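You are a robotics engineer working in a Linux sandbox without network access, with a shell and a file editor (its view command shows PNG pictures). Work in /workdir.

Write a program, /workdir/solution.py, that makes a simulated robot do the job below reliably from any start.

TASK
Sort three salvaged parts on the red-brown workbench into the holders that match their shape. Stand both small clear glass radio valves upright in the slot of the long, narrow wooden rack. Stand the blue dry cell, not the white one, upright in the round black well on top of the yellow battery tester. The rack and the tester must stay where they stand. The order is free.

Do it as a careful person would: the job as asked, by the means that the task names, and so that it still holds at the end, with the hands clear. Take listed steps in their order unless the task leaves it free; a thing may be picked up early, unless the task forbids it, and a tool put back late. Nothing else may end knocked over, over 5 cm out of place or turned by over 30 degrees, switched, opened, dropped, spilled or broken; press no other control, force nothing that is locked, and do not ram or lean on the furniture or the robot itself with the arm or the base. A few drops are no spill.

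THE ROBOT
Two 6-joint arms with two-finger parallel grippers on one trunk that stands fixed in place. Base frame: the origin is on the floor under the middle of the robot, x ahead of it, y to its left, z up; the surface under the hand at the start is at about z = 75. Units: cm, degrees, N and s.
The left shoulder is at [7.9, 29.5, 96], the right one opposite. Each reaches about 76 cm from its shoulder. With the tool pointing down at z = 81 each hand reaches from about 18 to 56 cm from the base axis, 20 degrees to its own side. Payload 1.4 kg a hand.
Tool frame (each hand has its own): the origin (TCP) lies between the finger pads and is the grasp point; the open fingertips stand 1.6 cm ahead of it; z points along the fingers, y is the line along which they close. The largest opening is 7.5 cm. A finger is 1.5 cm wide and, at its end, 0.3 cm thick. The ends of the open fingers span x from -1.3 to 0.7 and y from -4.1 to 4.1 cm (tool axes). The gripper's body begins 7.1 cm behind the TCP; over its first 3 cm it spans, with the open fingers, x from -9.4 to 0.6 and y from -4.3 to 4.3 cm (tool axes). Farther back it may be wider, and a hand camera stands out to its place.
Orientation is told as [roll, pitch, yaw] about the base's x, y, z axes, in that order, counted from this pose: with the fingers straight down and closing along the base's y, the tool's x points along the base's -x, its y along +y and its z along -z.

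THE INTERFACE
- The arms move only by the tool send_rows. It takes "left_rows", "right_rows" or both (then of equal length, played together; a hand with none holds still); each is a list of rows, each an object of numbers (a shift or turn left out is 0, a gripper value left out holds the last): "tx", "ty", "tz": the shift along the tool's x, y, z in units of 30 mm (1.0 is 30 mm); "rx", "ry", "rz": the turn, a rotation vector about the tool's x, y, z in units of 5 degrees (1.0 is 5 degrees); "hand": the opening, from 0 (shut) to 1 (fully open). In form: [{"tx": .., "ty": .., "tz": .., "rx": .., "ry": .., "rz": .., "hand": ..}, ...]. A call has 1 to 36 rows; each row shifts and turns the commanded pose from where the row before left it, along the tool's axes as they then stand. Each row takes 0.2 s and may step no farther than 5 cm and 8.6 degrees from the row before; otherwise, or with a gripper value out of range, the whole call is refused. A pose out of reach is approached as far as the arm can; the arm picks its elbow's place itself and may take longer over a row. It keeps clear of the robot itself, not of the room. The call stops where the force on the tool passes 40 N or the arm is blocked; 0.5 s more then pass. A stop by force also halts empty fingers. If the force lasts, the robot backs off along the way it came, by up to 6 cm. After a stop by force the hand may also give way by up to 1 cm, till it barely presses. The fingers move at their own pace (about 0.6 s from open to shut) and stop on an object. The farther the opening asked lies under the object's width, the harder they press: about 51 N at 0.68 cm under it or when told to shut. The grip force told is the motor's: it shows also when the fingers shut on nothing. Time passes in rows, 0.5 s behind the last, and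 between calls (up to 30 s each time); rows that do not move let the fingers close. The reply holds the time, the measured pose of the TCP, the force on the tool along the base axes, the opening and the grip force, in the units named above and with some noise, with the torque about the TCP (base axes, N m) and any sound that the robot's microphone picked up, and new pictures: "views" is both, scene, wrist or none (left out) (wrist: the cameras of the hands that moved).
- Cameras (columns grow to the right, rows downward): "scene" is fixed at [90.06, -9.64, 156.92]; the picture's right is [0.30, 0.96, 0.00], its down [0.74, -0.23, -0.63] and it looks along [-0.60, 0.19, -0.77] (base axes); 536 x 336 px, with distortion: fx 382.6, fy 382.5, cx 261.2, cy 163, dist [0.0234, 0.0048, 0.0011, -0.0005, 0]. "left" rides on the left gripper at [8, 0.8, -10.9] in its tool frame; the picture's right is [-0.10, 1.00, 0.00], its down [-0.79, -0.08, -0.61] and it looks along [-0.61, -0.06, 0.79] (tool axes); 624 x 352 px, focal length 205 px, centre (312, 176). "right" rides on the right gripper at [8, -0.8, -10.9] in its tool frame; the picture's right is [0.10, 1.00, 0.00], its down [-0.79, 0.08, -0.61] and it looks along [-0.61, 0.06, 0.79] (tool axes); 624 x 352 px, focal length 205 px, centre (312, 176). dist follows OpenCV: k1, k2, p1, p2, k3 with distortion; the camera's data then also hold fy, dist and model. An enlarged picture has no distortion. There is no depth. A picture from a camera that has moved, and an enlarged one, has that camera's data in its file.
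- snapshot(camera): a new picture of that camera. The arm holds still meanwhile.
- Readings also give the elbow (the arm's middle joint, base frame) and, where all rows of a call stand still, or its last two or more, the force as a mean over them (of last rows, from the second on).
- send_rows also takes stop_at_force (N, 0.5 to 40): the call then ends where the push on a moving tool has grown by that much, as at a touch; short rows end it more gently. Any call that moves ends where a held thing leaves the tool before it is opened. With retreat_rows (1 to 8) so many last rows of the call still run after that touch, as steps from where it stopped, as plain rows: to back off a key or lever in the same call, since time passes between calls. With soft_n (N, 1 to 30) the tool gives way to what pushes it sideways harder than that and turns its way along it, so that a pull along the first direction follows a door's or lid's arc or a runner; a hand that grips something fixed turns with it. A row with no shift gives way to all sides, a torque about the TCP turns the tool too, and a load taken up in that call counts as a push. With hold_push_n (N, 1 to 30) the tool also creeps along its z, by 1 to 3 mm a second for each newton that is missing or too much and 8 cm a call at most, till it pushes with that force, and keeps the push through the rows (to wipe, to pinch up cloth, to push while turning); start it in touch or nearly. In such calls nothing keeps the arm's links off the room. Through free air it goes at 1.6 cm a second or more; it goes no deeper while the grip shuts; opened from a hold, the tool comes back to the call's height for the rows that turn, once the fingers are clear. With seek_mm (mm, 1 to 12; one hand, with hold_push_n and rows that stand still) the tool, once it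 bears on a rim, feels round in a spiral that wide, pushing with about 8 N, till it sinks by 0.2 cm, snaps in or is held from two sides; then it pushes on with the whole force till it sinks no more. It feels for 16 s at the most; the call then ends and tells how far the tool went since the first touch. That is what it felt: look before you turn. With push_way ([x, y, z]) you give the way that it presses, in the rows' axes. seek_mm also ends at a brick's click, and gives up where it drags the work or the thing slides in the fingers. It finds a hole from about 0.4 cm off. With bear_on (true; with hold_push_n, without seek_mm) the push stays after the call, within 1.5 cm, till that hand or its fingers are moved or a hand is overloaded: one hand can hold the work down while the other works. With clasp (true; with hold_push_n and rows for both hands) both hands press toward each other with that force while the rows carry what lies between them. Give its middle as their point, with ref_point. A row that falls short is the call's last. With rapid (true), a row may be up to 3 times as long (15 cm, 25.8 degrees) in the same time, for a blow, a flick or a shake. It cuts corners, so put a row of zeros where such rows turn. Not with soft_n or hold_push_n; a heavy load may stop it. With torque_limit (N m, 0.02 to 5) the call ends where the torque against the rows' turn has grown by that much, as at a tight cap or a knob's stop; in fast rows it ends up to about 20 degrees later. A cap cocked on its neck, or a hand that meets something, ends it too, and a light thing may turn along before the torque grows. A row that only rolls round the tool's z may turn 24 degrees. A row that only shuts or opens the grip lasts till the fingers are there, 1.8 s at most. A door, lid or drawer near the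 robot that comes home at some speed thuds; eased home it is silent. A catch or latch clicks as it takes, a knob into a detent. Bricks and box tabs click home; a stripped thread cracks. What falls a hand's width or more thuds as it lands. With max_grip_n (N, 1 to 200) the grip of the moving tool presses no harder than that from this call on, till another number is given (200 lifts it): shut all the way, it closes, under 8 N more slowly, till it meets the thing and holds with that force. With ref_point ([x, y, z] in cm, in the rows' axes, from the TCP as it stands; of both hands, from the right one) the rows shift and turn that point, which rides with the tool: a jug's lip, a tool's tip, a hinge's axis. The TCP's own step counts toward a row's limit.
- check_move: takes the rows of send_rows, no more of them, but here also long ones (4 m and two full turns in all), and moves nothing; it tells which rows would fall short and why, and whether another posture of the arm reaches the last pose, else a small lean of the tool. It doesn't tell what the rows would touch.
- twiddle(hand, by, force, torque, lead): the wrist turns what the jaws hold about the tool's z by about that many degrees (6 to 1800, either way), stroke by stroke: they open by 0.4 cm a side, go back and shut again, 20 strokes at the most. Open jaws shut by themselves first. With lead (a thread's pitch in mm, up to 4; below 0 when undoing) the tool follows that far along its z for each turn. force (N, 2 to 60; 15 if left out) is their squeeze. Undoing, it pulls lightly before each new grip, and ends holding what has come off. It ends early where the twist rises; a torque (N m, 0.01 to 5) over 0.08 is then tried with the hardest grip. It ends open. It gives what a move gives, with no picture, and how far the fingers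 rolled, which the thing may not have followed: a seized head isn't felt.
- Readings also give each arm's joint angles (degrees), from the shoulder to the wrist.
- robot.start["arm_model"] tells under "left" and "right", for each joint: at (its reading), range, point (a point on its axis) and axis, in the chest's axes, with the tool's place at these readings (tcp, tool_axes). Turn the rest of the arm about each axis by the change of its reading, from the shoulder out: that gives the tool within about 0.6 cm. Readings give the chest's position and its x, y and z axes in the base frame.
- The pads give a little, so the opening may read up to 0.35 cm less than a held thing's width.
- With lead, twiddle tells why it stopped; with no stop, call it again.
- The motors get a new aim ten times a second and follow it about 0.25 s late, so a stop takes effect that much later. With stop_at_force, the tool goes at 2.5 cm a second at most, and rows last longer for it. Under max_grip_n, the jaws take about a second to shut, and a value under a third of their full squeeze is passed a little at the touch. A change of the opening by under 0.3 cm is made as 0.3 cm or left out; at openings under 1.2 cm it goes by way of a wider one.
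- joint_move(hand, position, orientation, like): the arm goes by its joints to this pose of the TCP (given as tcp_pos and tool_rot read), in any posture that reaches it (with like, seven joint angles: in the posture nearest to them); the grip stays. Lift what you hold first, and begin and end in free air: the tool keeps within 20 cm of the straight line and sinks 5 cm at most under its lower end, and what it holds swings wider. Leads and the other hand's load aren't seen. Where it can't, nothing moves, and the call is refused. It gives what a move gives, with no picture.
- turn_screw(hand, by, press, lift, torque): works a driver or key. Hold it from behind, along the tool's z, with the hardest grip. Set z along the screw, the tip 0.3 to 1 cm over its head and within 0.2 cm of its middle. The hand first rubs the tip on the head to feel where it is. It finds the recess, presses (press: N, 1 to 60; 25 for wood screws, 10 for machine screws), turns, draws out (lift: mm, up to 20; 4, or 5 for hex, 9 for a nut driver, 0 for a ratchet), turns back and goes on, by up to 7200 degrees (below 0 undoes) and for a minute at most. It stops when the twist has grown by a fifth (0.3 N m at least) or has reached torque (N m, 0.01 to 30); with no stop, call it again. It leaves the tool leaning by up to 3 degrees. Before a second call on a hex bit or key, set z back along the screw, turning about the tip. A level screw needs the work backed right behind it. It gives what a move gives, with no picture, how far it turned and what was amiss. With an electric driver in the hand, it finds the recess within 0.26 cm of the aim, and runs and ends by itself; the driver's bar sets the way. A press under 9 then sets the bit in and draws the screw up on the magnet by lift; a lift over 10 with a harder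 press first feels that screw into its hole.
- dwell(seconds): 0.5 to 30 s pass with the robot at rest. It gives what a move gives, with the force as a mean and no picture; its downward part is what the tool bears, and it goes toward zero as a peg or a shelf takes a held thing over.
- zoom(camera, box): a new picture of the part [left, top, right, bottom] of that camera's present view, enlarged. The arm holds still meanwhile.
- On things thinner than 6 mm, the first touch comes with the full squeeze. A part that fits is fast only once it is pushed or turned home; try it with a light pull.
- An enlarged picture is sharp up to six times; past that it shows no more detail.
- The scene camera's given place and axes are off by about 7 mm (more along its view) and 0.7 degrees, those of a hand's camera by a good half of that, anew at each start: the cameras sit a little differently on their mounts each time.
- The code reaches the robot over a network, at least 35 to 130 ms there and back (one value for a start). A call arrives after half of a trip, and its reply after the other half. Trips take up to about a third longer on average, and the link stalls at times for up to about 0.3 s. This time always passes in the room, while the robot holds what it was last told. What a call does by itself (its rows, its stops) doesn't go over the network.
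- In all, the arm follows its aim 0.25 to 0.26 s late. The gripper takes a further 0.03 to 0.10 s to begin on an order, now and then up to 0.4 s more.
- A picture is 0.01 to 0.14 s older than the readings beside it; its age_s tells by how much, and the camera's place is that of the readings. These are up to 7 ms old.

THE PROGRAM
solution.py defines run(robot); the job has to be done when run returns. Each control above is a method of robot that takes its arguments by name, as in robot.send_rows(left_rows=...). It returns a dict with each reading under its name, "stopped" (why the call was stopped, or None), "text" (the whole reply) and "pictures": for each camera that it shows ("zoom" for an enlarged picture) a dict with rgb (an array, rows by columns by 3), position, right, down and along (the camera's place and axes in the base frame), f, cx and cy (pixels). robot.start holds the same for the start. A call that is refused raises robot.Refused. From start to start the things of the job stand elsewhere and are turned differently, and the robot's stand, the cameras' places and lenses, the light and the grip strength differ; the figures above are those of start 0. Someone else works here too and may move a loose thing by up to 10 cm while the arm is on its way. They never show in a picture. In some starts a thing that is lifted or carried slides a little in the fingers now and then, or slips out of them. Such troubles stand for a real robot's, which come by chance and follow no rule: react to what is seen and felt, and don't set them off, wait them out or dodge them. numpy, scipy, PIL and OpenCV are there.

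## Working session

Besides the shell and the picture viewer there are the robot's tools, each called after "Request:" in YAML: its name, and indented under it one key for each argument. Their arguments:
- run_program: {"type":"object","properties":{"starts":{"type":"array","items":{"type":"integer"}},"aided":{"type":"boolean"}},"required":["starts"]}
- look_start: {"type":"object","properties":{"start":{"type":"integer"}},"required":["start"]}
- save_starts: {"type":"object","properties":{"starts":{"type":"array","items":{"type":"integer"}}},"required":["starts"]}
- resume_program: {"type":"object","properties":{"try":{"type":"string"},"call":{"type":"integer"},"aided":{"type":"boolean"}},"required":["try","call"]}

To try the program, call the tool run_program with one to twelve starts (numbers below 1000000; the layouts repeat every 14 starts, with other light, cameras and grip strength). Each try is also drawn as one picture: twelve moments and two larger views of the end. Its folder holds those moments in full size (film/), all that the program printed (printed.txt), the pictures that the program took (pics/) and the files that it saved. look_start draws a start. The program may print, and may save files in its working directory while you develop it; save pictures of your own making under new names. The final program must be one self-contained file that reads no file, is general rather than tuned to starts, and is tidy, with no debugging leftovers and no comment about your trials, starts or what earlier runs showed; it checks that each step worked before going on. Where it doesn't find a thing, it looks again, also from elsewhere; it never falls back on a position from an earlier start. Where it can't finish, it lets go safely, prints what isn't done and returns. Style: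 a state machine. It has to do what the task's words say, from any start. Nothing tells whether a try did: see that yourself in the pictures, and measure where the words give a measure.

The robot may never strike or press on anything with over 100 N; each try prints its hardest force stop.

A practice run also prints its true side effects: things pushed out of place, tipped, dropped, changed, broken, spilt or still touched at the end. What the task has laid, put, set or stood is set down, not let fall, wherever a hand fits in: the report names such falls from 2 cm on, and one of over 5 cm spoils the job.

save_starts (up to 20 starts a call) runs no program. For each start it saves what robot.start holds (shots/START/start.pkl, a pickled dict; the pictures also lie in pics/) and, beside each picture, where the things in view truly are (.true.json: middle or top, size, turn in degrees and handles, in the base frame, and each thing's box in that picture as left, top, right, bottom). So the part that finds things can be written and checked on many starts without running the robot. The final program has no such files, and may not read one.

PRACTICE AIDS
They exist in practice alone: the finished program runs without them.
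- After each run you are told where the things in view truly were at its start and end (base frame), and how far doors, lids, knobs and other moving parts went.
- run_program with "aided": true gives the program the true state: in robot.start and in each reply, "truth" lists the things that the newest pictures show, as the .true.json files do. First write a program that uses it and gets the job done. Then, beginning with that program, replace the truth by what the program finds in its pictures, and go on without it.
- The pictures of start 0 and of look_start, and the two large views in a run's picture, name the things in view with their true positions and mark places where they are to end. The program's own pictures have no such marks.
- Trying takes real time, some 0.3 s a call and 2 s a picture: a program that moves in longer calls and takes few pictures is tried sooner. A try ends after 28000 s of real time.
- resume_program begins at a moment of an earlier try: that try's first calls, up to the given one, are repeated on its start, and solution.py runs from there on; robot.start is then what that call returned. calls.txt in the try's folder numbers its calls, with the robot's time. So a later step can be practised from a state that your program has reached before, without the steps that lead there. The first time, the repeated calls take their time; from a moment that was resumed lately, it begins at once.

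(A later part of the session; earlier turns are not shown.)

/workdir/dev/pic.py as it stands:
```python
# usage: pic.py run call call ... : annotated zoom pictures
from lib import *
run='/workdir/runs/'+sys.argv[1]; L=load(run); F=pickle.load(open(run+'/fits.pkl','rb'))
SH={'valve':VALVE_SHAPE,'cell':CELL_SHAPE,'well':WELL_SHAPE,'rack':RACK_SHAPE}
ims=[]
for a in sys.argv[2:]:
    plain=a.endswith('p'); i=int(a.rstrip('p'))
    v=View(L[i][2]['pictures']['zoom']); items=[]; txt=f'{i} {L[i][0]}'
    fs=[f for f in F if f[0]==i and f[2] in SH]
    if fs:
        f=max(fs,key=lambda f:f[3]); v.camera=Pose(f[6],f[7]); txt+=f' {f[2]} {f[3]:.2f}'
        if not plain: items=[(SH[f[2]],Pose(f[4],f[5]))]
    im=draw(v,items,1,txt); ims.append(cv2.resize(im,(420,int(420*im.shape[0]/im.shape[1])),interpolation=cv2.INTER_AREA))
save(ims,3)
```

Request:
run_program:
  starts: [11,9,8,12,5,6]
  aided: true

```text
start 11: the program ran to its end; ended at 235 s after 226 calls; force stops 0; side effects: none; picture: runs/015_start11/film.png
truly, at the start (base frame, cm): preamp valve middle [68.8, 16.6, 77.7], turned -16.0 degrees; valve rack top [60.8, 5.7, 75.5], turned 45.0 degrees; output valve middle [54.7, 11.6, 77.7], turned 82.0 degrees; dry cell middle [52.3, 5.7, 77.4], turned 71.0 degrees; battery tester well top [53.5, -13.2, 78.0], turned -135.0 degrees; watch head middle [36.8, -28.4, 75.9], turned -124.0 degrees; battery tester test button middle [51.1, -15.7, 78.3], slid to -0.0 (shut 0.0, open 0.2); dry cell middle [47.4, -26.2, 77.4], turned -15.0 degrees; watch head middle [31.1, -34.1, 75.9], turned -135.0 degrees; battery tester middle [54.4, -16.3, 77.3], turned -135.0 degrees; watch bracelet middle [39.5, -37.2, 75.8], turned -47.0 degrees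; valve rack middle [60.8, 5.7, 75.9], turned 45.0 degrees; watch head middle [25.5, -39.7, 75.9], turned -124.0 degrees; watch tray middle [30.8, -40.7, 75.6], turned -135.0 degrees; cherry bench middle drawer middle [43.6, -4.7, 64.2], slid to 0.0 (shut 0.0, open 32.0); watch bracelet middle [30.3, -46.4, 75.8], turned -47.0 degrees
truly, at the end (base frame, cm): preamp valve middle [64.4, 8.5, 78.2], turned -25.0 degrees; valve rack top [60.9, 5.6, 75.5], turned 45.0 degrees; output valve middle [59.6, 3.7, 78.2], turned 63.0 degrees; dry cell middle [53.6, -13.2, 80.4], turned 41.0 degrees; battery tester well top [53.5, -13.2, 78.0], turned -135.0 degrees; watch head middle [25.5, -39.7, 75.9], turned -124.0 degrees; watch head middle [31.1, -34.1, 75.9], turned -135.0 degrees; watch tray middle [30.8, -40.7, 75.6], turned -135.0 degrees; watch bracelet middle [30.3, -46.4, 75.8], turned -47.0 degrees; watch head middle [19.8, -45.4, 75.9], turned -145.0 degrees; watch bracelet middle [39.5, -37.2, 75.8], turned -47.0 degrees; watch head middle [36.8, -28.4, 75.9], turned -124.0 degrees; cross screwdriver middle [48.1, -45.3, 76.5], turned 50.0 degrees; dry cell middle [47.4, -26.2, 77.4], turned -15.0 degrees; timegrapher start button middle [29.2, -63.1, 77.8], slid to -0.0 (shut 0.0, open 0.2); timegrapher lift angle knob middle [25.2, -67.0, 78.3], turned to 90.0 degrees (shut 0.0, open 180.0)
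truly, parts that move: battery tester test button slides from 0 (shut) to 2 (open) mm: -0 at the start, -0 to -0 on the way, -0 at the end; cherry bench middle drawer slides from 0 (shut) to 320 (open) mm: 0 at the start, 0 to 0 on the way, 0 at the end; ultrasonic cleaner start button slides from 0 (shut) to 2 (open) mm: -0 at the start, -0 to -0 on the way, -0 at the end; ultrasonic cleaner lid turns from 0 (shut) to 100 (open) degrees: -0 at the start, -0 to -0 on the way, -0 at the end; timegrapher start button slides from 0 (shut) to 2 (open) mm: -0 at the start, -0 to -0 on the way, -0 at the end; timegrapher lift angle knob turns from 0 (shut) to 180 (open) degrees: 90 at the start, 90 to 90 on the way, 90 at the end
 SAGhRC SAGhRC SAGhRC SF 227

start 9: the program ran to its end; ended at 292 s after 255 calls; force stops 0; side effects: none; picture: runs/015_start9/film.png
truly, at the start (base frame, cm): preamp valve middle [32.5, 7.1, 77.7], turned 131.0 degrees; valve rack top [47.4, 14.8, 75.5], turned 135.0 degrees; output valve middle [35.9, -5.4, 77.7], turned -8.0 degrees; dry cell middle [64.3, -13.4, 77.4], turned 94.0 degrees; battery tester well top [66.3, 7.6, 78.0], turned -45.0 degrees; valve rack middle [47.4, 14.8, 75.9], turned 135.0 degrees; fuzz circuit board clamped in its holder middle [55.2, 22.6, 76.6], turned -45.0 degrees; single record middle [40.0, 38.5, 75.1], turned 45.0 degrees; record cleaner fluid pump middle [35.4, 54.4, 87.8], slid to -0.0 (shut 0.0, open 0.8); cherry bench middle drawer middle [57.8, -2.3, 64.2], slid to 0.0 (shut 0.0, open 32.0)
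truly, at the end (base frame, cm): preamp valve middle [49.8, 12.6, 78.2], turned 150.0 degrees; valve rack top [47.4, 14.8, 75.5], turned 135.0 degrees; output valve middle [44.5, 17.9, 78.2], turned 25.0 degrees; dry cell middle [66.2, 7.6, 80.4], turned 108.0 degrees; battery tester well top [66.3, 7.6, 78.0], turned -45.0 degrees; record cleaner fluid pump middle [35.4, 54.4, 87.8], slid to -0.0 (shut 0.0, open 0.8); single record middle [40.0, 38.5, 75.1], turned 45.0 degrees; felt polishing pad middle [21.2, 52.3, 77.3], turned 45.0 degrees; record cleaner suction arm middle [47.7, 66.7, 90.4], turned to 0.0 degrees (shut 0.0, open 55.0); valve rack middle [47.4, 14.8, 75.9], turned 135.0 degrees; fuzz circuit board clamped in its holder middle [55.2, 22.6, 76.6], turned -45.0 degrees; velvet record brush middle [8.5, 65.1, 76.7], turned 129.0 degrees; valve tester type knob middle [62.6, 52.0, 82.8], turned to 0.0 degrees (shut 0.0, open 180.0); record cleaner platter middle [30.8, 78.1, 88.1], turned to 0.0 degrees (shut 0.0, open 360.0); record cleaner middle [33.3, 75.7, 81.0], turned -45.0 degrees; valve tester test button middle [67.9, 45.9, 82.3], slid to -0.0 (shut 0.0, open 0.2)
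truly, parts that move: record cleaner fluid pump slides from 0 (shut) to 8 (open) mm: -0 at the start, -0 to -0 on the way, -0 at the end; cherry bench middle drawer slides from 0 (shut) to 320 (open) mm: 0 at the start, 0 to 0 on the way, 0 at the end; record cleaner suction arm turns from 0 (shut) to 55 (open) degrees: 0 at the start, 0 to 0 on the way, 0 at the end; cherry bench left drawer slides from 0 (shut) to 320 (open) mm: 0 at the start, 0 to 0 on the way, 0 at the end; valve tester type knob turns from 0 (shut) to 180 (open) degrees: 0 at the start, 0 to 0 on the way, 0 at the end; record cleaner platter turns from 0 (shut) to 360 (open) degrees: 0 at the start, 0 to 0 on the way, 0 at the end; record cleaner vacuum switch turns from -9 (shut) to 9 (open) degrees: -9 at the start, -9 to -9 on the way, -9 at the end; battery tester test button slides from 0 (shut) to 2 (open) mm: -0 at the start, -0 to -0 on the way, -0 at the end
 SAGhRC SAGhRC SAGhR SAGhbRC SF 256

start 8: the program ran to its end; ended at 243 s after 219 calls; force stops 0; side effects: none; picture: runs/015_start8/film.png
truly, at the start (base frame, cm): preamp valve middle [53.2, 7.1, 77.7], turned 116.0 degrees; valve rack top [60.8, -1.4, 75.5], turned 45.0 degrees; output valve middle [52.8, 16.0, 77.7], turned -179.0 degrees; dry cell middle [51.1, -3.8, 77.4], turned 50.0 degrees; battery tester well top [53.5, -20.3, 78.0], turned -135.0 degrees; battery tester test button middle [51.1, -22.8, 78.3], slid to -0.0 (shut 0.0, open 0.2); watch head middle [36.8, -35.5, 75.9], turned -124.0 degrees; battery tester middle [54.4, -23.3, 77.3], turned -135.0 degrees; dry cell middle [47.4, -33.2, 77.4], turned -15.0 degrees; cherry bench middle drawer middle [43.6, -11.8, 64.2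], slid to 0.0 (shut 0.0, open 32.0); watch head middle [31.1, -41.2, 75.9], turned -135.0 degrees; valve rack middle [60.8, -1.4, 75.9], turned 45.0 degrees; watch bracelet middle [39.5, -44.2, 75.8], turned -47.0 degrees; watch head middle [25.5, -46.8, 75.9], turned -124.0 degrees; watch tray middle [30.8, -47.7, 75.6], turned -135.0 degrees; fuzz circuit board clamped in its holder middle [68.6, -9.2, 76.6], turned -135.0 degrees
truly, at the end (base frame, cm): preamp valve middle [59.4, -3.1, 78.2], turned 105.0 degrees; valve rack top [60.8, -1.4, 75.5], turned 45.0 degrees; output valve middle [64.2, 1.3, 78.2], turned 171.0 degrees; dry cell middle [53.7, -20.2, 80.4], turned 78.0 degrees; battery tester well top [53.5, -20.3, 78.0], turned -135.0 degrees; watch head middle [31.1, -41.2, 75.9], turned -135.0 degrees; watch head middle [36.8, -35.5, 75.9], turned -124.0 degrees; watch head middle [25.5, -46.8, 75.9], turned -124.0 degrees; watch tray middle [30.8, -47.7, 75.6], turned -135.0 degrees; watch bracelet middle [39.5, -44.2, 75.8], turned -47.0 degrees; watch bracelet middle [30.3, -53.4, 75.8], turned -47.0 degrees; watch head middle [19.8, -52.5, 75.9], turned -145.0 degrees; dry cell middle [47.4, -33.2, 77.4], turned -15.0 degrees; cross screwdriver middle [48.1, -52.3, 76.5], turned 50.0 degrees; battery tester test button middle [51.1, -22.8, 78.3], slid to -0.0 (shut 0.0, open 0.2); battery tester middle [54.5, -23.3, 77.3], turned -135.0 degrees
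truly, parts that move: battery tester test button slides from 0 (shut) to 2 (open) mm: -0 at the start, -0 to -0 on the way, -0 at the end; cherry bench middle drawer slides from 0 (shut) to 320 (open) mm: 0 at the start, 0 to 0 on the way, 0 at the end; cherry bench left drawer slides from 0 (shut) to 320 (open) mm: 0 at the start, 0 to 0 on the way, 0 at the end; valve tester type knob turns from 0 (shut) to 180 (open) degrees: 0 at the start, 0 to 0 on the way, 0 at the end
 SAGhRC SAGhRC SAGhRC SF 220

start 12: the program ran to its end; ended at 293 s after 256 calls; force stops 0; side effects: none; picture: runs/015_start12/film.png
truly, at the start (base frame, cm): preamp valve middle [71.6, 13.8, 77.7], turned -67.0 degrees; valve rack top [64.3, 2.1, 75.5], turned 45.0 degrees; output valve middle [48.6, 6.9, 77.7], turned 96.0 degrees; dry cell middle [33.3, -7.1, 77.4], turned -135.0 degrees; battery tester well top [57.1, -16.8, 78.0], turned -135.0 degrees; watch head middle [40.3, -32.0, 75.9], turned -124.0 degrees; battery tester test button middle [54.6, -19.2, 78.3], slid to -0.0 (shut 0.0, open 0.2); watch head middle [34.6, -37.6, 75.9], turned -135.0 degrees; dry cell middle [50.9, -29.7, 77.4], turned -15.0 degrees; battery tester middle [58.0, -19.8, 77.3], turned -135.0 degrees; watch head middle [29.0, -43.3, 75.9], turned -124.0 degrees; watch bracelet middle [43.1, -40.7, 75.8], turned -47.0 degrees; watch tray middle [34.3, -44.2, 75.6], turned -135.0 degrees; cherry bench middle drawer middle [47.2, -8.3, 64.2], slid to 0.0 (shut 0.0, open 32.0); watch head middle [23.3, -48.9, 75.9], turned -145.0 degrees; watch bracelet middle [33.9, -49.9, 75.8], turned -47.0 degrees
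truly, at the end (base frame, cm): preamp valve middle [65.4, 2.6, 78.2], turned -85.0 degrees; valve rack top [64.3, 2.1, 75.5], turned 45.0 degrees; output valve middle [60.8, -1.6, 78.2], turned 81.0 degrees; dry cell middle [57.1, -16.8, 80.4], turned -161.0 degrees; battery tester well top [57.1, -16.7, 78.0], turned -135.0 degrees; watch head middle [29.0, -43.3, 75.9], turned -124.0 degrees; watch head middle [34.6, -37.6, 75.9], turned -135.0 degrees; watch tray middle [34.3, -44.2, 75.6], turned -135.0 degrees; watch head middle [23.3, -48.9, 75.9], turned -145.0 degrees; watch head middle [40.3, -32.0, 75.9], turned -124.0 degrees; watch bracelet middle [33.9, -49.9, 75.8], turned -47.0 degrees; watch bracelet middle [43.1, -40.7, 75.8], turned -47.0 degrees; dry cell middle [50.9, -29.7, 77.4], turned -15.0 degrees; cross screwdriver middle [51.6, -48.8, 76.5], turned 50.0 degrees; camera battery middle [14.1, -60.8, 76.0], turned -115.0 degrees; timegrapher start button middle [32.7, -66.7, 77.8], slid to -0.0 (shut 0.0, open 0.2)
truly, parts that move: battery tester test button slides from 0 (shut) to 2 (open) mm: -0 at the start, -0 to -0 on the way, -0 at the end; cherry bench middle drawer slides from 0 (shut) to 320 (open) mm: 0 at the start, 0 to 0 on the way, 0 at the end; ultrasonic cleaner start button slides from 0 (shut) to 2 (open) mm: -0 at the start, -0 to -0 on the way, -0 at the end; timegrapher start button slides from 0 (shut) to 2 (open) mm: -0 at the start, -0 to -0 on the way, -0 at the end; cherry bench left drawer slides from 0 (shut) to 320 (open) mm: 0 at the start, 0 to 0 on the way, 0 at the end
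 SHAGhRC SAGhbbRC SAGhRC SF 257

start 5: the program ran to its end; ended at 232 s after 214 calls; force stops 0; side effects: none; picture: runs/015_start5/film.png
truly, at the start (base frame, cm): preamp valve middle [55.5, 24.1, 77.7], turned 40.0 degrees; valve rack top [64.3, 9.2, 75.5], turned 45.0 degrees; output valve middle [55.4, 16.0, 77.7], turned 161.0 degrees; dry cell middle [39.9, -10.4, 77.4], turned 134.0 degrees; battery tester well top [57.1, -9.7, 78.0], turned -135.0 degrees; watch head middle [40.3, -24.9, 75.9], turned -124.0 degrees; watch head middle [34.7, -30.5, 75.9], turned -135.0 degrees; battery tester test button middle [54.6, -12.1, 78.3], slid to -0.0 (shut 0.0, open 0.2); dry cell middle [50.9, -22.6, 77.4], turned -15.0 degrees; watch head middle [29.0, -36.2, 75.9], turned -124.0 degrees; watch tray middle [34.3, -37.1, 75.6], turned -135.0 degrees; watch bracelet middle [43.1, -33.6, 75.8], turned -47.0 degrees; battery tester middle [58.0, -12.7, 77.3], turned -135.0 degrees; watch head middle [23.4, -41.9, 75.9], turned -145.0 degrees; cherry bench middle drawer middle [47.2, -1.2, 64.2], slid to 0.0 (shut 0.0, open 32.0); watch bracelet middle [33.9, -42.8, 75.8], turned -47.0 degrees
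truly, at the end (base frame, cm): preamp valve middle [62.8, 7.1, 78.2], turned 23.0 degrees; valve rack top [64.3, 9.2, 75.5], turned 45.0 degrees; output valve middle [68.6, 13.0, 78.2], turned 156.0 degrees; dry cell middle [57.2, -9.6, 80.4], turned 125.0 degrees; battery tester well top [57.1, -9.7, 78.0], turned -135.0 degrees; watch head middle [29.0, -36.2, 75.9], turned -124.0 degrees; watch head middle [23.4, -41.9, 75.9], turned -145.0 degrees; watch bracelet middle [33.9, -42.8, 75.8], turned -47.0 degrees; watch tray middle [34.3, -37.1, 75.6], turned -135.0 degrees; watch head middle [34.7, -30.5, 75.9], turned -135.0 degrees; watch bracelet middle [43.1, -33.6, 75.8], turned -47.0 degrees; watch head middle [40.3, -24.9, 75.9], turned -124.0 degrees; timegrapher start button middle [32.8, -59.6, 77.8], slid to -0.0 (shut 0.0, open 0.2); camera battery middle [14.2, -53.7, 76.0], turned -115.0 degrees; cross screwdriver middle [51.6, -41.7, 76.5], turned 50.0 degrees; timegrapher lift angle knob middle [28.8, -63.4, 78.3], turned to 90.0 degrees (shut 0.0, open 180.0)
truly, parts that move: battery tester test button slides from 0 (shut) to 2 (open) mm: -0 at the start, -0 to -0 on the way, -0 at the end; cherry bench middle drawer slides from 0 (shut) to 320 (open) mm: 0 at the start, 0 to 0 on the way, 0 at the end; demagnetiser button slides from 0 (shut) to 2 (open) mm: -0 at the start, -0 to -0 on the way, -0 at the end; timegrapher start button slides from 0 (shut) to 2 (open) mm: -0 at the start, -0 to -0 on the way, -0 at the end; timegrapher lift angle knob turns from 0 (shut) to 180 (open) degrees: 90 at the start, 90 to 90 on the way, 90 at the end
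 SAGhRC SAGhRC SAGhbRC SF 215

start 6: the program ran to its end; ended at 462 s after 376 calls; force stops 0; side effects: none; picture: runs/015_start6/film.png
truly, at the start (base frame, cm): preamp valve middle [49.4, 9.4, 77.7], turned -169.0 degrees; valve rack top [57.3, -4.9, 75.5], turned 45.0 degrees; output valve middle [46.1, 5.2, 77.7], turned 105.0 degrees; dry cell middle [48.2, -15.0, 77.4], turned -40.0 degrees; battery tester well top [50.0, -23.8, 78.0], turned -135.0 degrees; battery tester test button middle [47.5, -26.3, 78.3], slid to -0.0 (shut 0.0, open 0.2); battery tester middle [50.9, -26.9, 77.3], turned -135.0 degrees; watch head middle [33.2, -39.0, 75.9], turned -124.0 degrees; dry cell middle [43.8, -36.8, 77.4], turned -15.0 degrees; cherry bench middle drawer middle [40.1, -15.3, 64.2], slid to 0.0 (shut 0.0, open 32.0); valve rack middle [57.3, -4.9, 75.9], turned 45.0 degrees; watch head middle [27.6, -44.7, 75.9], turned -135.0 degrees; watch bracelet middle [36.0, -47.8, 75.8], turned -47.0 degrees; fuzz circuit board clamped in its holder middle [65.1, -12.7, 76.6], turned -135.0 degrees; watch head middle [21.9, -50.3, 75.9], turned -124.0 degrees; watch tray middle [27.2, -51.3, 75.6], turned -135.0 degrees
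truly, at the end (base frame, cm): preamp valve middle [60.3, -2.7, 78.2], turned -176.0 degrees; valve rack top [57.3, -5.0, 75.5], turned 45.0 degrees; output valve middle [56.0, -6.2, 78.2], turned 84.0 degrees; dry cell middle [50.2, -23.8, 80.4], turned -86.0 degrees; battery tester well top [50.0, -23.8, 78.0], turned -135.0 degrees; watch head middle [33.2, -39.0, 75.9], turned -124.0 degrees; watch head middle [27.6, -44.7, 75.9], turned -135.0 degrees; watch bracelet middle [36.0, -47.8, 75.8], turned -47.0 degrees; dry cell middle [43.8, -36.8, 77.4], turned -15.0 degrees; watch head middle [21.9, -50.3, 75.9], turned -124.0 degrees; watch tray middle [27.2, -51.3, 75.6], turned -135.0 degrees; watch bracelet middle [26.8, -57.0, 75.8], turned -47.0 degrees; battery tester test button middle [47.5, -26.3, 78.3], slid to -0.0 (shut 0.0, open 0.2); watch head middle [16.3, -56.0, 75.9], turned -145.0 degrees; cross screwdriver middle [44.5, -55.9, 76.5], turned 50.0 degrees; battery tester middle [50.9, -26.9, 77.3], turned -135.0 degrees
truly, parts that move: battery tester test button slides from 0 (shut) to 2 (open) mm: -0 at the start, -0 to -0 on the way, -0 at the end; cherry bench middle drawer slides from 0 (shut) to 320 (open) mm: 0 at the start, 0 to 0 on the way, 0 at the end; ultrasonic cleaner start button slides from 0 (shut) to 2 (open) mm: -0 at the start, -0 to -0 on the way, -0 at the end; cherry bench left drawer slides from 0 (shut) to 320 (open) mm: 0 at the start, 0 to 0 on the way, 0 at the end; valve tester test button slides from 0 (shut) to 2 (open) mm: -0 at the start, -0 to -0 on the way, -0 at the end; valve tester type knob turns from 0 (shut) to 180 (open) degrees: 0 at the start, 0 to 0 on the way, 0 at the end; record cleaner fluid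 pump slides from 0 (shut) to 8 (open) mm: -0 at the start, -0 to -0 on the way, -0 at the end
 SHAGhRC SAGhPhR SAGhPhR SAGhRC SA SAGhRC SF 377
```

```bash
cd /workdir; python3 dev/ins.py '015_*'; grep -n -E "== (SEARCH|PUT_BACK|HOVER|APPROACH|CHECK)|  plan|things|measure False|travel .* False" runs/015_start6/trace.txt | cut -c1-260; grep -B14 -m1 "== PUT_BACK" runs/015_start6/trace.txt | cut -c1-150
```

```text
015_start5     vl n= 9 F= 3.5 z=-1.3 tilt= 1 mv=0.0 | cr n= 9 F= 4.0 z=-1.6 tilt= 3 mv=0.0 | vl n=14 F= 2.8 z=-1.3 tilt= 3 mv=0.0
015_start6     vr n=11 F= 5.3 z=-1.3 tilt= 3 mv=0.0 | vr n= 2 F= 1.7 z= 4.5 tilt= 5 mv=0.0 | vr n=12 F= 4.5 z=-1.8 tilt= 5 mv=0.0 | vr n= 2 F= 1.8 z= 4.4 tilt= 6 mv=0.0 | vr n=11 F= 2.9 z=-1.8 tilt= 5 mv=0.0 | cr n=11 F= 6.7 z=-1.6 tilt= 0 mv=0.0 | vl n= 9 F= 4.1 z=-1.3 tilt= 0 mv=0.1
015_start8     vr n=10 F= 2.7 z=-1.3 tilt= 3 mv=0.0 | cr n=14 F= 6.1 z=-1.6 tilt= 1 mv=0.1 | vl n=12 F= 3.6 z=-1.3 tilt= 0 mv=0.0
015_start9     vl n=10 F= 6.4 z=-1.3 tilt= 1 mv=0.0 | vl n= 9 F= 7.0 z=-1.3 tilt= 1 mv=0.0 | cr n=11 F= 3.8 z=-4.6 tilt= 5 mv=0.0 | cl n=13 F= 2.8 z=-1.7 tilt=10 mv=0.0
015_start11    vl n=11 F= 4.5 z=-1.3 tilt= 0 mv=0.1 | cr n=11 F= 5.6 z=-1.6 tilt= 3 mv=0.1 | vl n=10 F= 2.7 z=-1.3 tilt= 2 mv=0.0
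015_start12    vr n=11 F= 3.5 z=-1.3 tilt= 4 mv=0.0 | cr n=19 F= 2.9 z=-1.6 tilt= 5 mv=0.1 | vl n=11 F= 3.3 z=-1.3 tilt= 2 mv=0.0
10:[ 16     6] == SEARCH
14:[ 24    23]   things [("tester's well", [49.1, -24.1, 78.0]), ('rack', [57.4, -6.7, 75.0]), ('valve', [44.7, 4.9, 75.0]), ('valve', [48.0, 9.0, 75.0]), ('blue cell', [47.2, -15.3, 75.0]), ('white cell', [43.2, -37.1, 75.0])]
15:[ 24    23]   plan 5.73 right valve [44.75  4.86 75.  ] -> rack [55.28 -8.8  75.5 ] lean 35.00
16:[ 24    23] == APPROACH
49:[ 47    82] == HOVER
141:[ 83   110] == CHECK
151:[ 98   117]   things [("tester's well", [49.1, -24.1, 78.0]), ('rack', [57.4, -6.7, 75.0]), ('valve', [48.0, 9.1, 75.0]), ('blue cell', [47.2, -15.3, 75.0]), ('valve', [56.1, -8.0, 75.5]), ('white cell', [43.2, -37.1, 75.0])]
152:[ 98   117]   plan 6.93 right valve [48.    9.07 75.  ] -> rack [61.6  -2.38 75.5 ] lean 48.00
153:[ 98   117] == APPROACH
187:[122   163] == HOVER
195:[126   173]     measure False h 2.50 miss [0. 0.] pressed 0.00 bias [0. 0. 0.]
196:[126   173] == PUT_BACK
198:[127   175] == HOVER
294:[168   212]   things [("tester's well", [49.1, -24.1, 78.0]), ('rack', [57.4, -6.7, 75.0]), ('valve', [48.3, 9.2, 75.0]), ('blue cell', [47.2, -15.3, 75.0]), ('valve', [56.1, -8.0, 75.5]), ('white cell', [43.2, -37.1, 75.0])]
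295:[168   212]   plan 7.26 right valve [48.33  9.25 75.  ] -> rack [61.6  -2.38 75.5 ] lean 48.00
296:[168   212] == APPROACH
332:[194   259] == HOVER
340:[198   270]     measure False h 2.50 miss [0. 0.] pressed 0.00 bias [0. 0. 0.]
341:[198   270] == PUT_BACK
343:[199   271] == HOVER
432:[238   306]   things [("tester's well", [49.1, -24.1, 78.0]), ('rack', [57.4, -6.7, 75.0]), ('valve', [48.6, 9.5, 75.0]), ('blue cell', [47.2, -15.3, 75.0]), ('valve', [56.1, -8.0, 75.5]), ('white cell', [43.2, -37.1, 75.0])]
433:[238   306]   plan 7.38 right blue cell [ 47.17 -15.32  75.  ] -> tester's well [ 49.07 -24.09  78.  ] lean 30.00
434:[238   306] == APPROACH
464:[257   341] == HOVER
556:[293   366] == CHECK
564:[306   371]   things [("tester's well", [49.1, -24.1, 78.0]), ('rack', [57.4, -6.7, 75.0]), ('valve', [54.4, -6.1, 75.0]), ('valve', [56.1, -8.0, 75.5]), ('blue cell', [49.2, -24.1, 78.0]), ('white cell', [43.2, -37.1, 75.0])]
565:[306   371]   plan 18.06 left valve [54.38 -6.12 75.  ] -> rack [60.54 -3.45 75.5 ] lean 52.00
566:[306   371] == APPROACH
578:[323   391]   things [("tester's well", [49.1, -24.1, 78.0]), ('rack', [57.4, -6.7, 75.0]), ('valve', [48.6, 9.5, 75.0]), ('valve', [56.1, -8.0, 75.5]), ('blue cell', [49.2, -24.1, 78.0]), ('white cell', [43.2, -37.1, 75.0])]
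579:[323   391]   plan 7.98 left valve [48.56  9.47 75.  ] -> rack [60.54 -3.45 75.5 ] lean 52.00
580:[323   391] == APPROACH
608:[341   427] == HOVER
684:[371   454] == CHECK
[121   163]        fit valve 0.74 [2.53 0.09 2.83] d [ 0.01  0.01 -0.01] tilt 138.39
[121   163]        seek valve 0.74 [2.53 0.09 2.82] d [ 0.01  0.01 -0.02] tilt 138.70
[121   163]        seek valve 0.74 [2.52 0.09 2.82] d [ 0.    0.01 -0.03] tilt 139.43
[121   163]     held [2.53 0.09 2.83] dtilt 1.41 sunk  open 2.02
[122   163]        seek rack 0.76 [57.46 -3.32 75.92] d [0.07 3.33 0.92] tilt 3.47
[122   163] == HOVER
[124   173]    travel right True [61.78  0.19 84.27] err [ 0.26 -0.03  1.74]
[125   173]        fit valve 0.73 [2.53 0.09 2.83] d [-0.   -0.01 -0.  ] tilt 138.44
[125   173]        seek valve 0.73 [2.53 0.08 2.83] d [-0.   -0.01 -0.  ] tilt 138.55
[125   173]        seek valve 0.73 [2.53 0.09 2.85] d [ 0.   -0.01  0.02] tilt 137.69
[125   173]     held [2.53 0.09 2.83] dtilt 1.26 sunk -2.35 open 2.02
[126   173]        fit rack 0.00 [57.46 -3.32 75.92] d [0. 0. 0.] tilt 3.47
[126   173]        seek rack 0.00 [56.84 -3.13 75.63] d [-0.62  0.19 -0.29] tilt 3.47
[126   173]     measure False h 2.50 miss [0. 0.] pressed 0.00 bias [0. 0. 0.]
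[126   173] == PUT_BACK
```

```bash
cd /workdir; sed -n '1,14p;141,150p;556,577p' runs/015_start6/trace.txt | cut -c1-150; cd dev; python3 pic.py 015_start6 122 126 198 11 304 305 && echo ok
```

```text
[  0     0] == SURVEY
[  1     2]    travel left True [28.   37.99 99.99] err [ 0.1   0.25 -0.03]
[  2     6]    travel right True [ 28.   -38.01  99.99] err [-0.07 -0.04 -0.19]
[ 11     6]        fit rack 0.54 [55.9  -5.05 74.83] d [-0.03  0.02 -0.06] tilt 0.87
[ 12     6]        fit well 0.91 [ 49.07 -24.09  78.25] d [ 0.15 -0.04  0.22] tilt 0.60
[ 13     6]        fit valve 0.66 [44.75  4.86 75.14] d [ 0.   -0.02  0.02] tilt 0.60
[ 14     6]        fit valve 0.63 [48.03  9.05 75.14] d [-0.06  0.05 -0.06] tilt 0.47
[ 15     6]        fit cell 0.74 [ 47.17 -15.32  75.22] d [ 0.1  -0.05  0.14] tilt 0.48
[ 16     6]        fit cell 0.63 [ 43.17 -37.05  75.42] d [ 0.36 -0.02  0.36] tilt 0.44
[ 16     6] == SEARCH
[ 17    23]    travel left True [37.72 15.2  96.99] err [-0.41 -0.05 -0.01]
[ 24    23]        fit rack 0.76 [57.39 -6.66 76.55] d [ 0.04 -0.01 -0.07] tilt 1.65
[ 24    23] == PLAN
[ 24    23]   things [("tester's well", [49.1, -24.1, 78.0]), ('rack', [57.4, -6.7, 75.0]), ('valve', [44.7, 4.9, 75.0]), ('valve', [48.0, 9.0, 75.0])
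[ 83   110] == CHECK
[ 84   110]        seek valve 0.79 [55.66 -5.15 76.13] d [-0.07  0.03  0.18] tilt 4.40
[ 84   110] == SURVEY
[ 85   112]    travel right True [55.19 -5.55 90.  ] err [ 0.02 -0.03 -0.02]
[ 86   117]    travel right True [ 28.   -38.01  99.99] err [-0.17  0.33  0.14]
[ 95   117]        fit valve 0.55 [54.39 -6.13 75.14] d [ 0.    0.   -0.01] tilt 0.41
[ 96   117]        fit valve 0.65 [48.    9.07 75.1 ] d [-0.04  0.03 -0.04] tilt 0.48
[ 97   117]        fit cell 0.74 [ 47.17 -15.32  75.22] d [ 0.1  -0.05  0.14] tilt 0.47
[ 98   117]        fit cell 0.63 [ 43.18 -37.05  75.43] d [ 0.36 -0.02  0.36] tilt 0.44
[ 98   117] == PLAN
[293   366] == CHECK
[294   366]        seek cell 0.75 [ 49.93 -23.38  78.7 ] d [-0.28  0.05  0.42] tilt 3.86
[294   366] == SURVEY
[295   368]    travel right True [ 49.65 -23.68  90.  ] err [ 0.18  0.02 -0.11]
[296   371]    travel right True [ 28.   -38.01  99.99] err [ 0.25 -0.02  0.26]
[305   371]        fit valve 0.55 [54.38 -6.12 75.13] d [-0.01  0.01 -0.01] tilt 0.40
[306   371]        fit cell 0.62 [ 43.18 -37.05  75.43] d [ 0.36 -0.02  0.37] tilt 0.44
[306   371] == PLAN
[306   371]   things [("tester's well", [49.1, -24.1, 78.0]), ('rack', [57.4, -6.7, 75.0]), ('valve', [54.4, -6.1, 75.0]), ('valve', [56.1, -8.0, 75.5
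[306   371]   plan 18.06 left valve [54.38 -6.12 75.  ] -> rack [60.54 -3.45 75.5 ] lean 52.00
[306   371] == APPROACH
[308   384]    travel left True [46.66  2.67 88.  ] err [-0.17  0.76  0.02]
[309   384]        seek fingers 0.83 [46.27  3.14 88.35] d [-0.25 -0.21  0.24] tilt 128.59
[309   384]    calib True [ 0.18  0.33  0.15  0.09  0.02 -0.12]
[310   384]        seek valve 0.47 [55.3  -7.1  76.98] d [ 0.92 -0.97  1.98] tilt 2.06
[311   384]        seek valve 0.47 [55.26 -7.07 76.99] d [-0.81  0.92  1.49] tilt 2.31
[311   384] == SURVEY
[312   386]    travel left True [46.52  3.35 90.  ] err [ 0.07 -0.06 -1.17]
[313   391]    travel left True [28.   37.99 99.99] err [ 0.26 -0.09  0.37]
[322   391]        fit valve 0.65 [48.56  9.47 75.06] d [-0.06  0.04 -0.07] tilt 0.50
[323   391]        fit cell 0.62 [ 43.17 -37.05  75.42] d [ 0.34 -0.02  0.35] tilt 0.44
[323   391] == PLAN
ok
```

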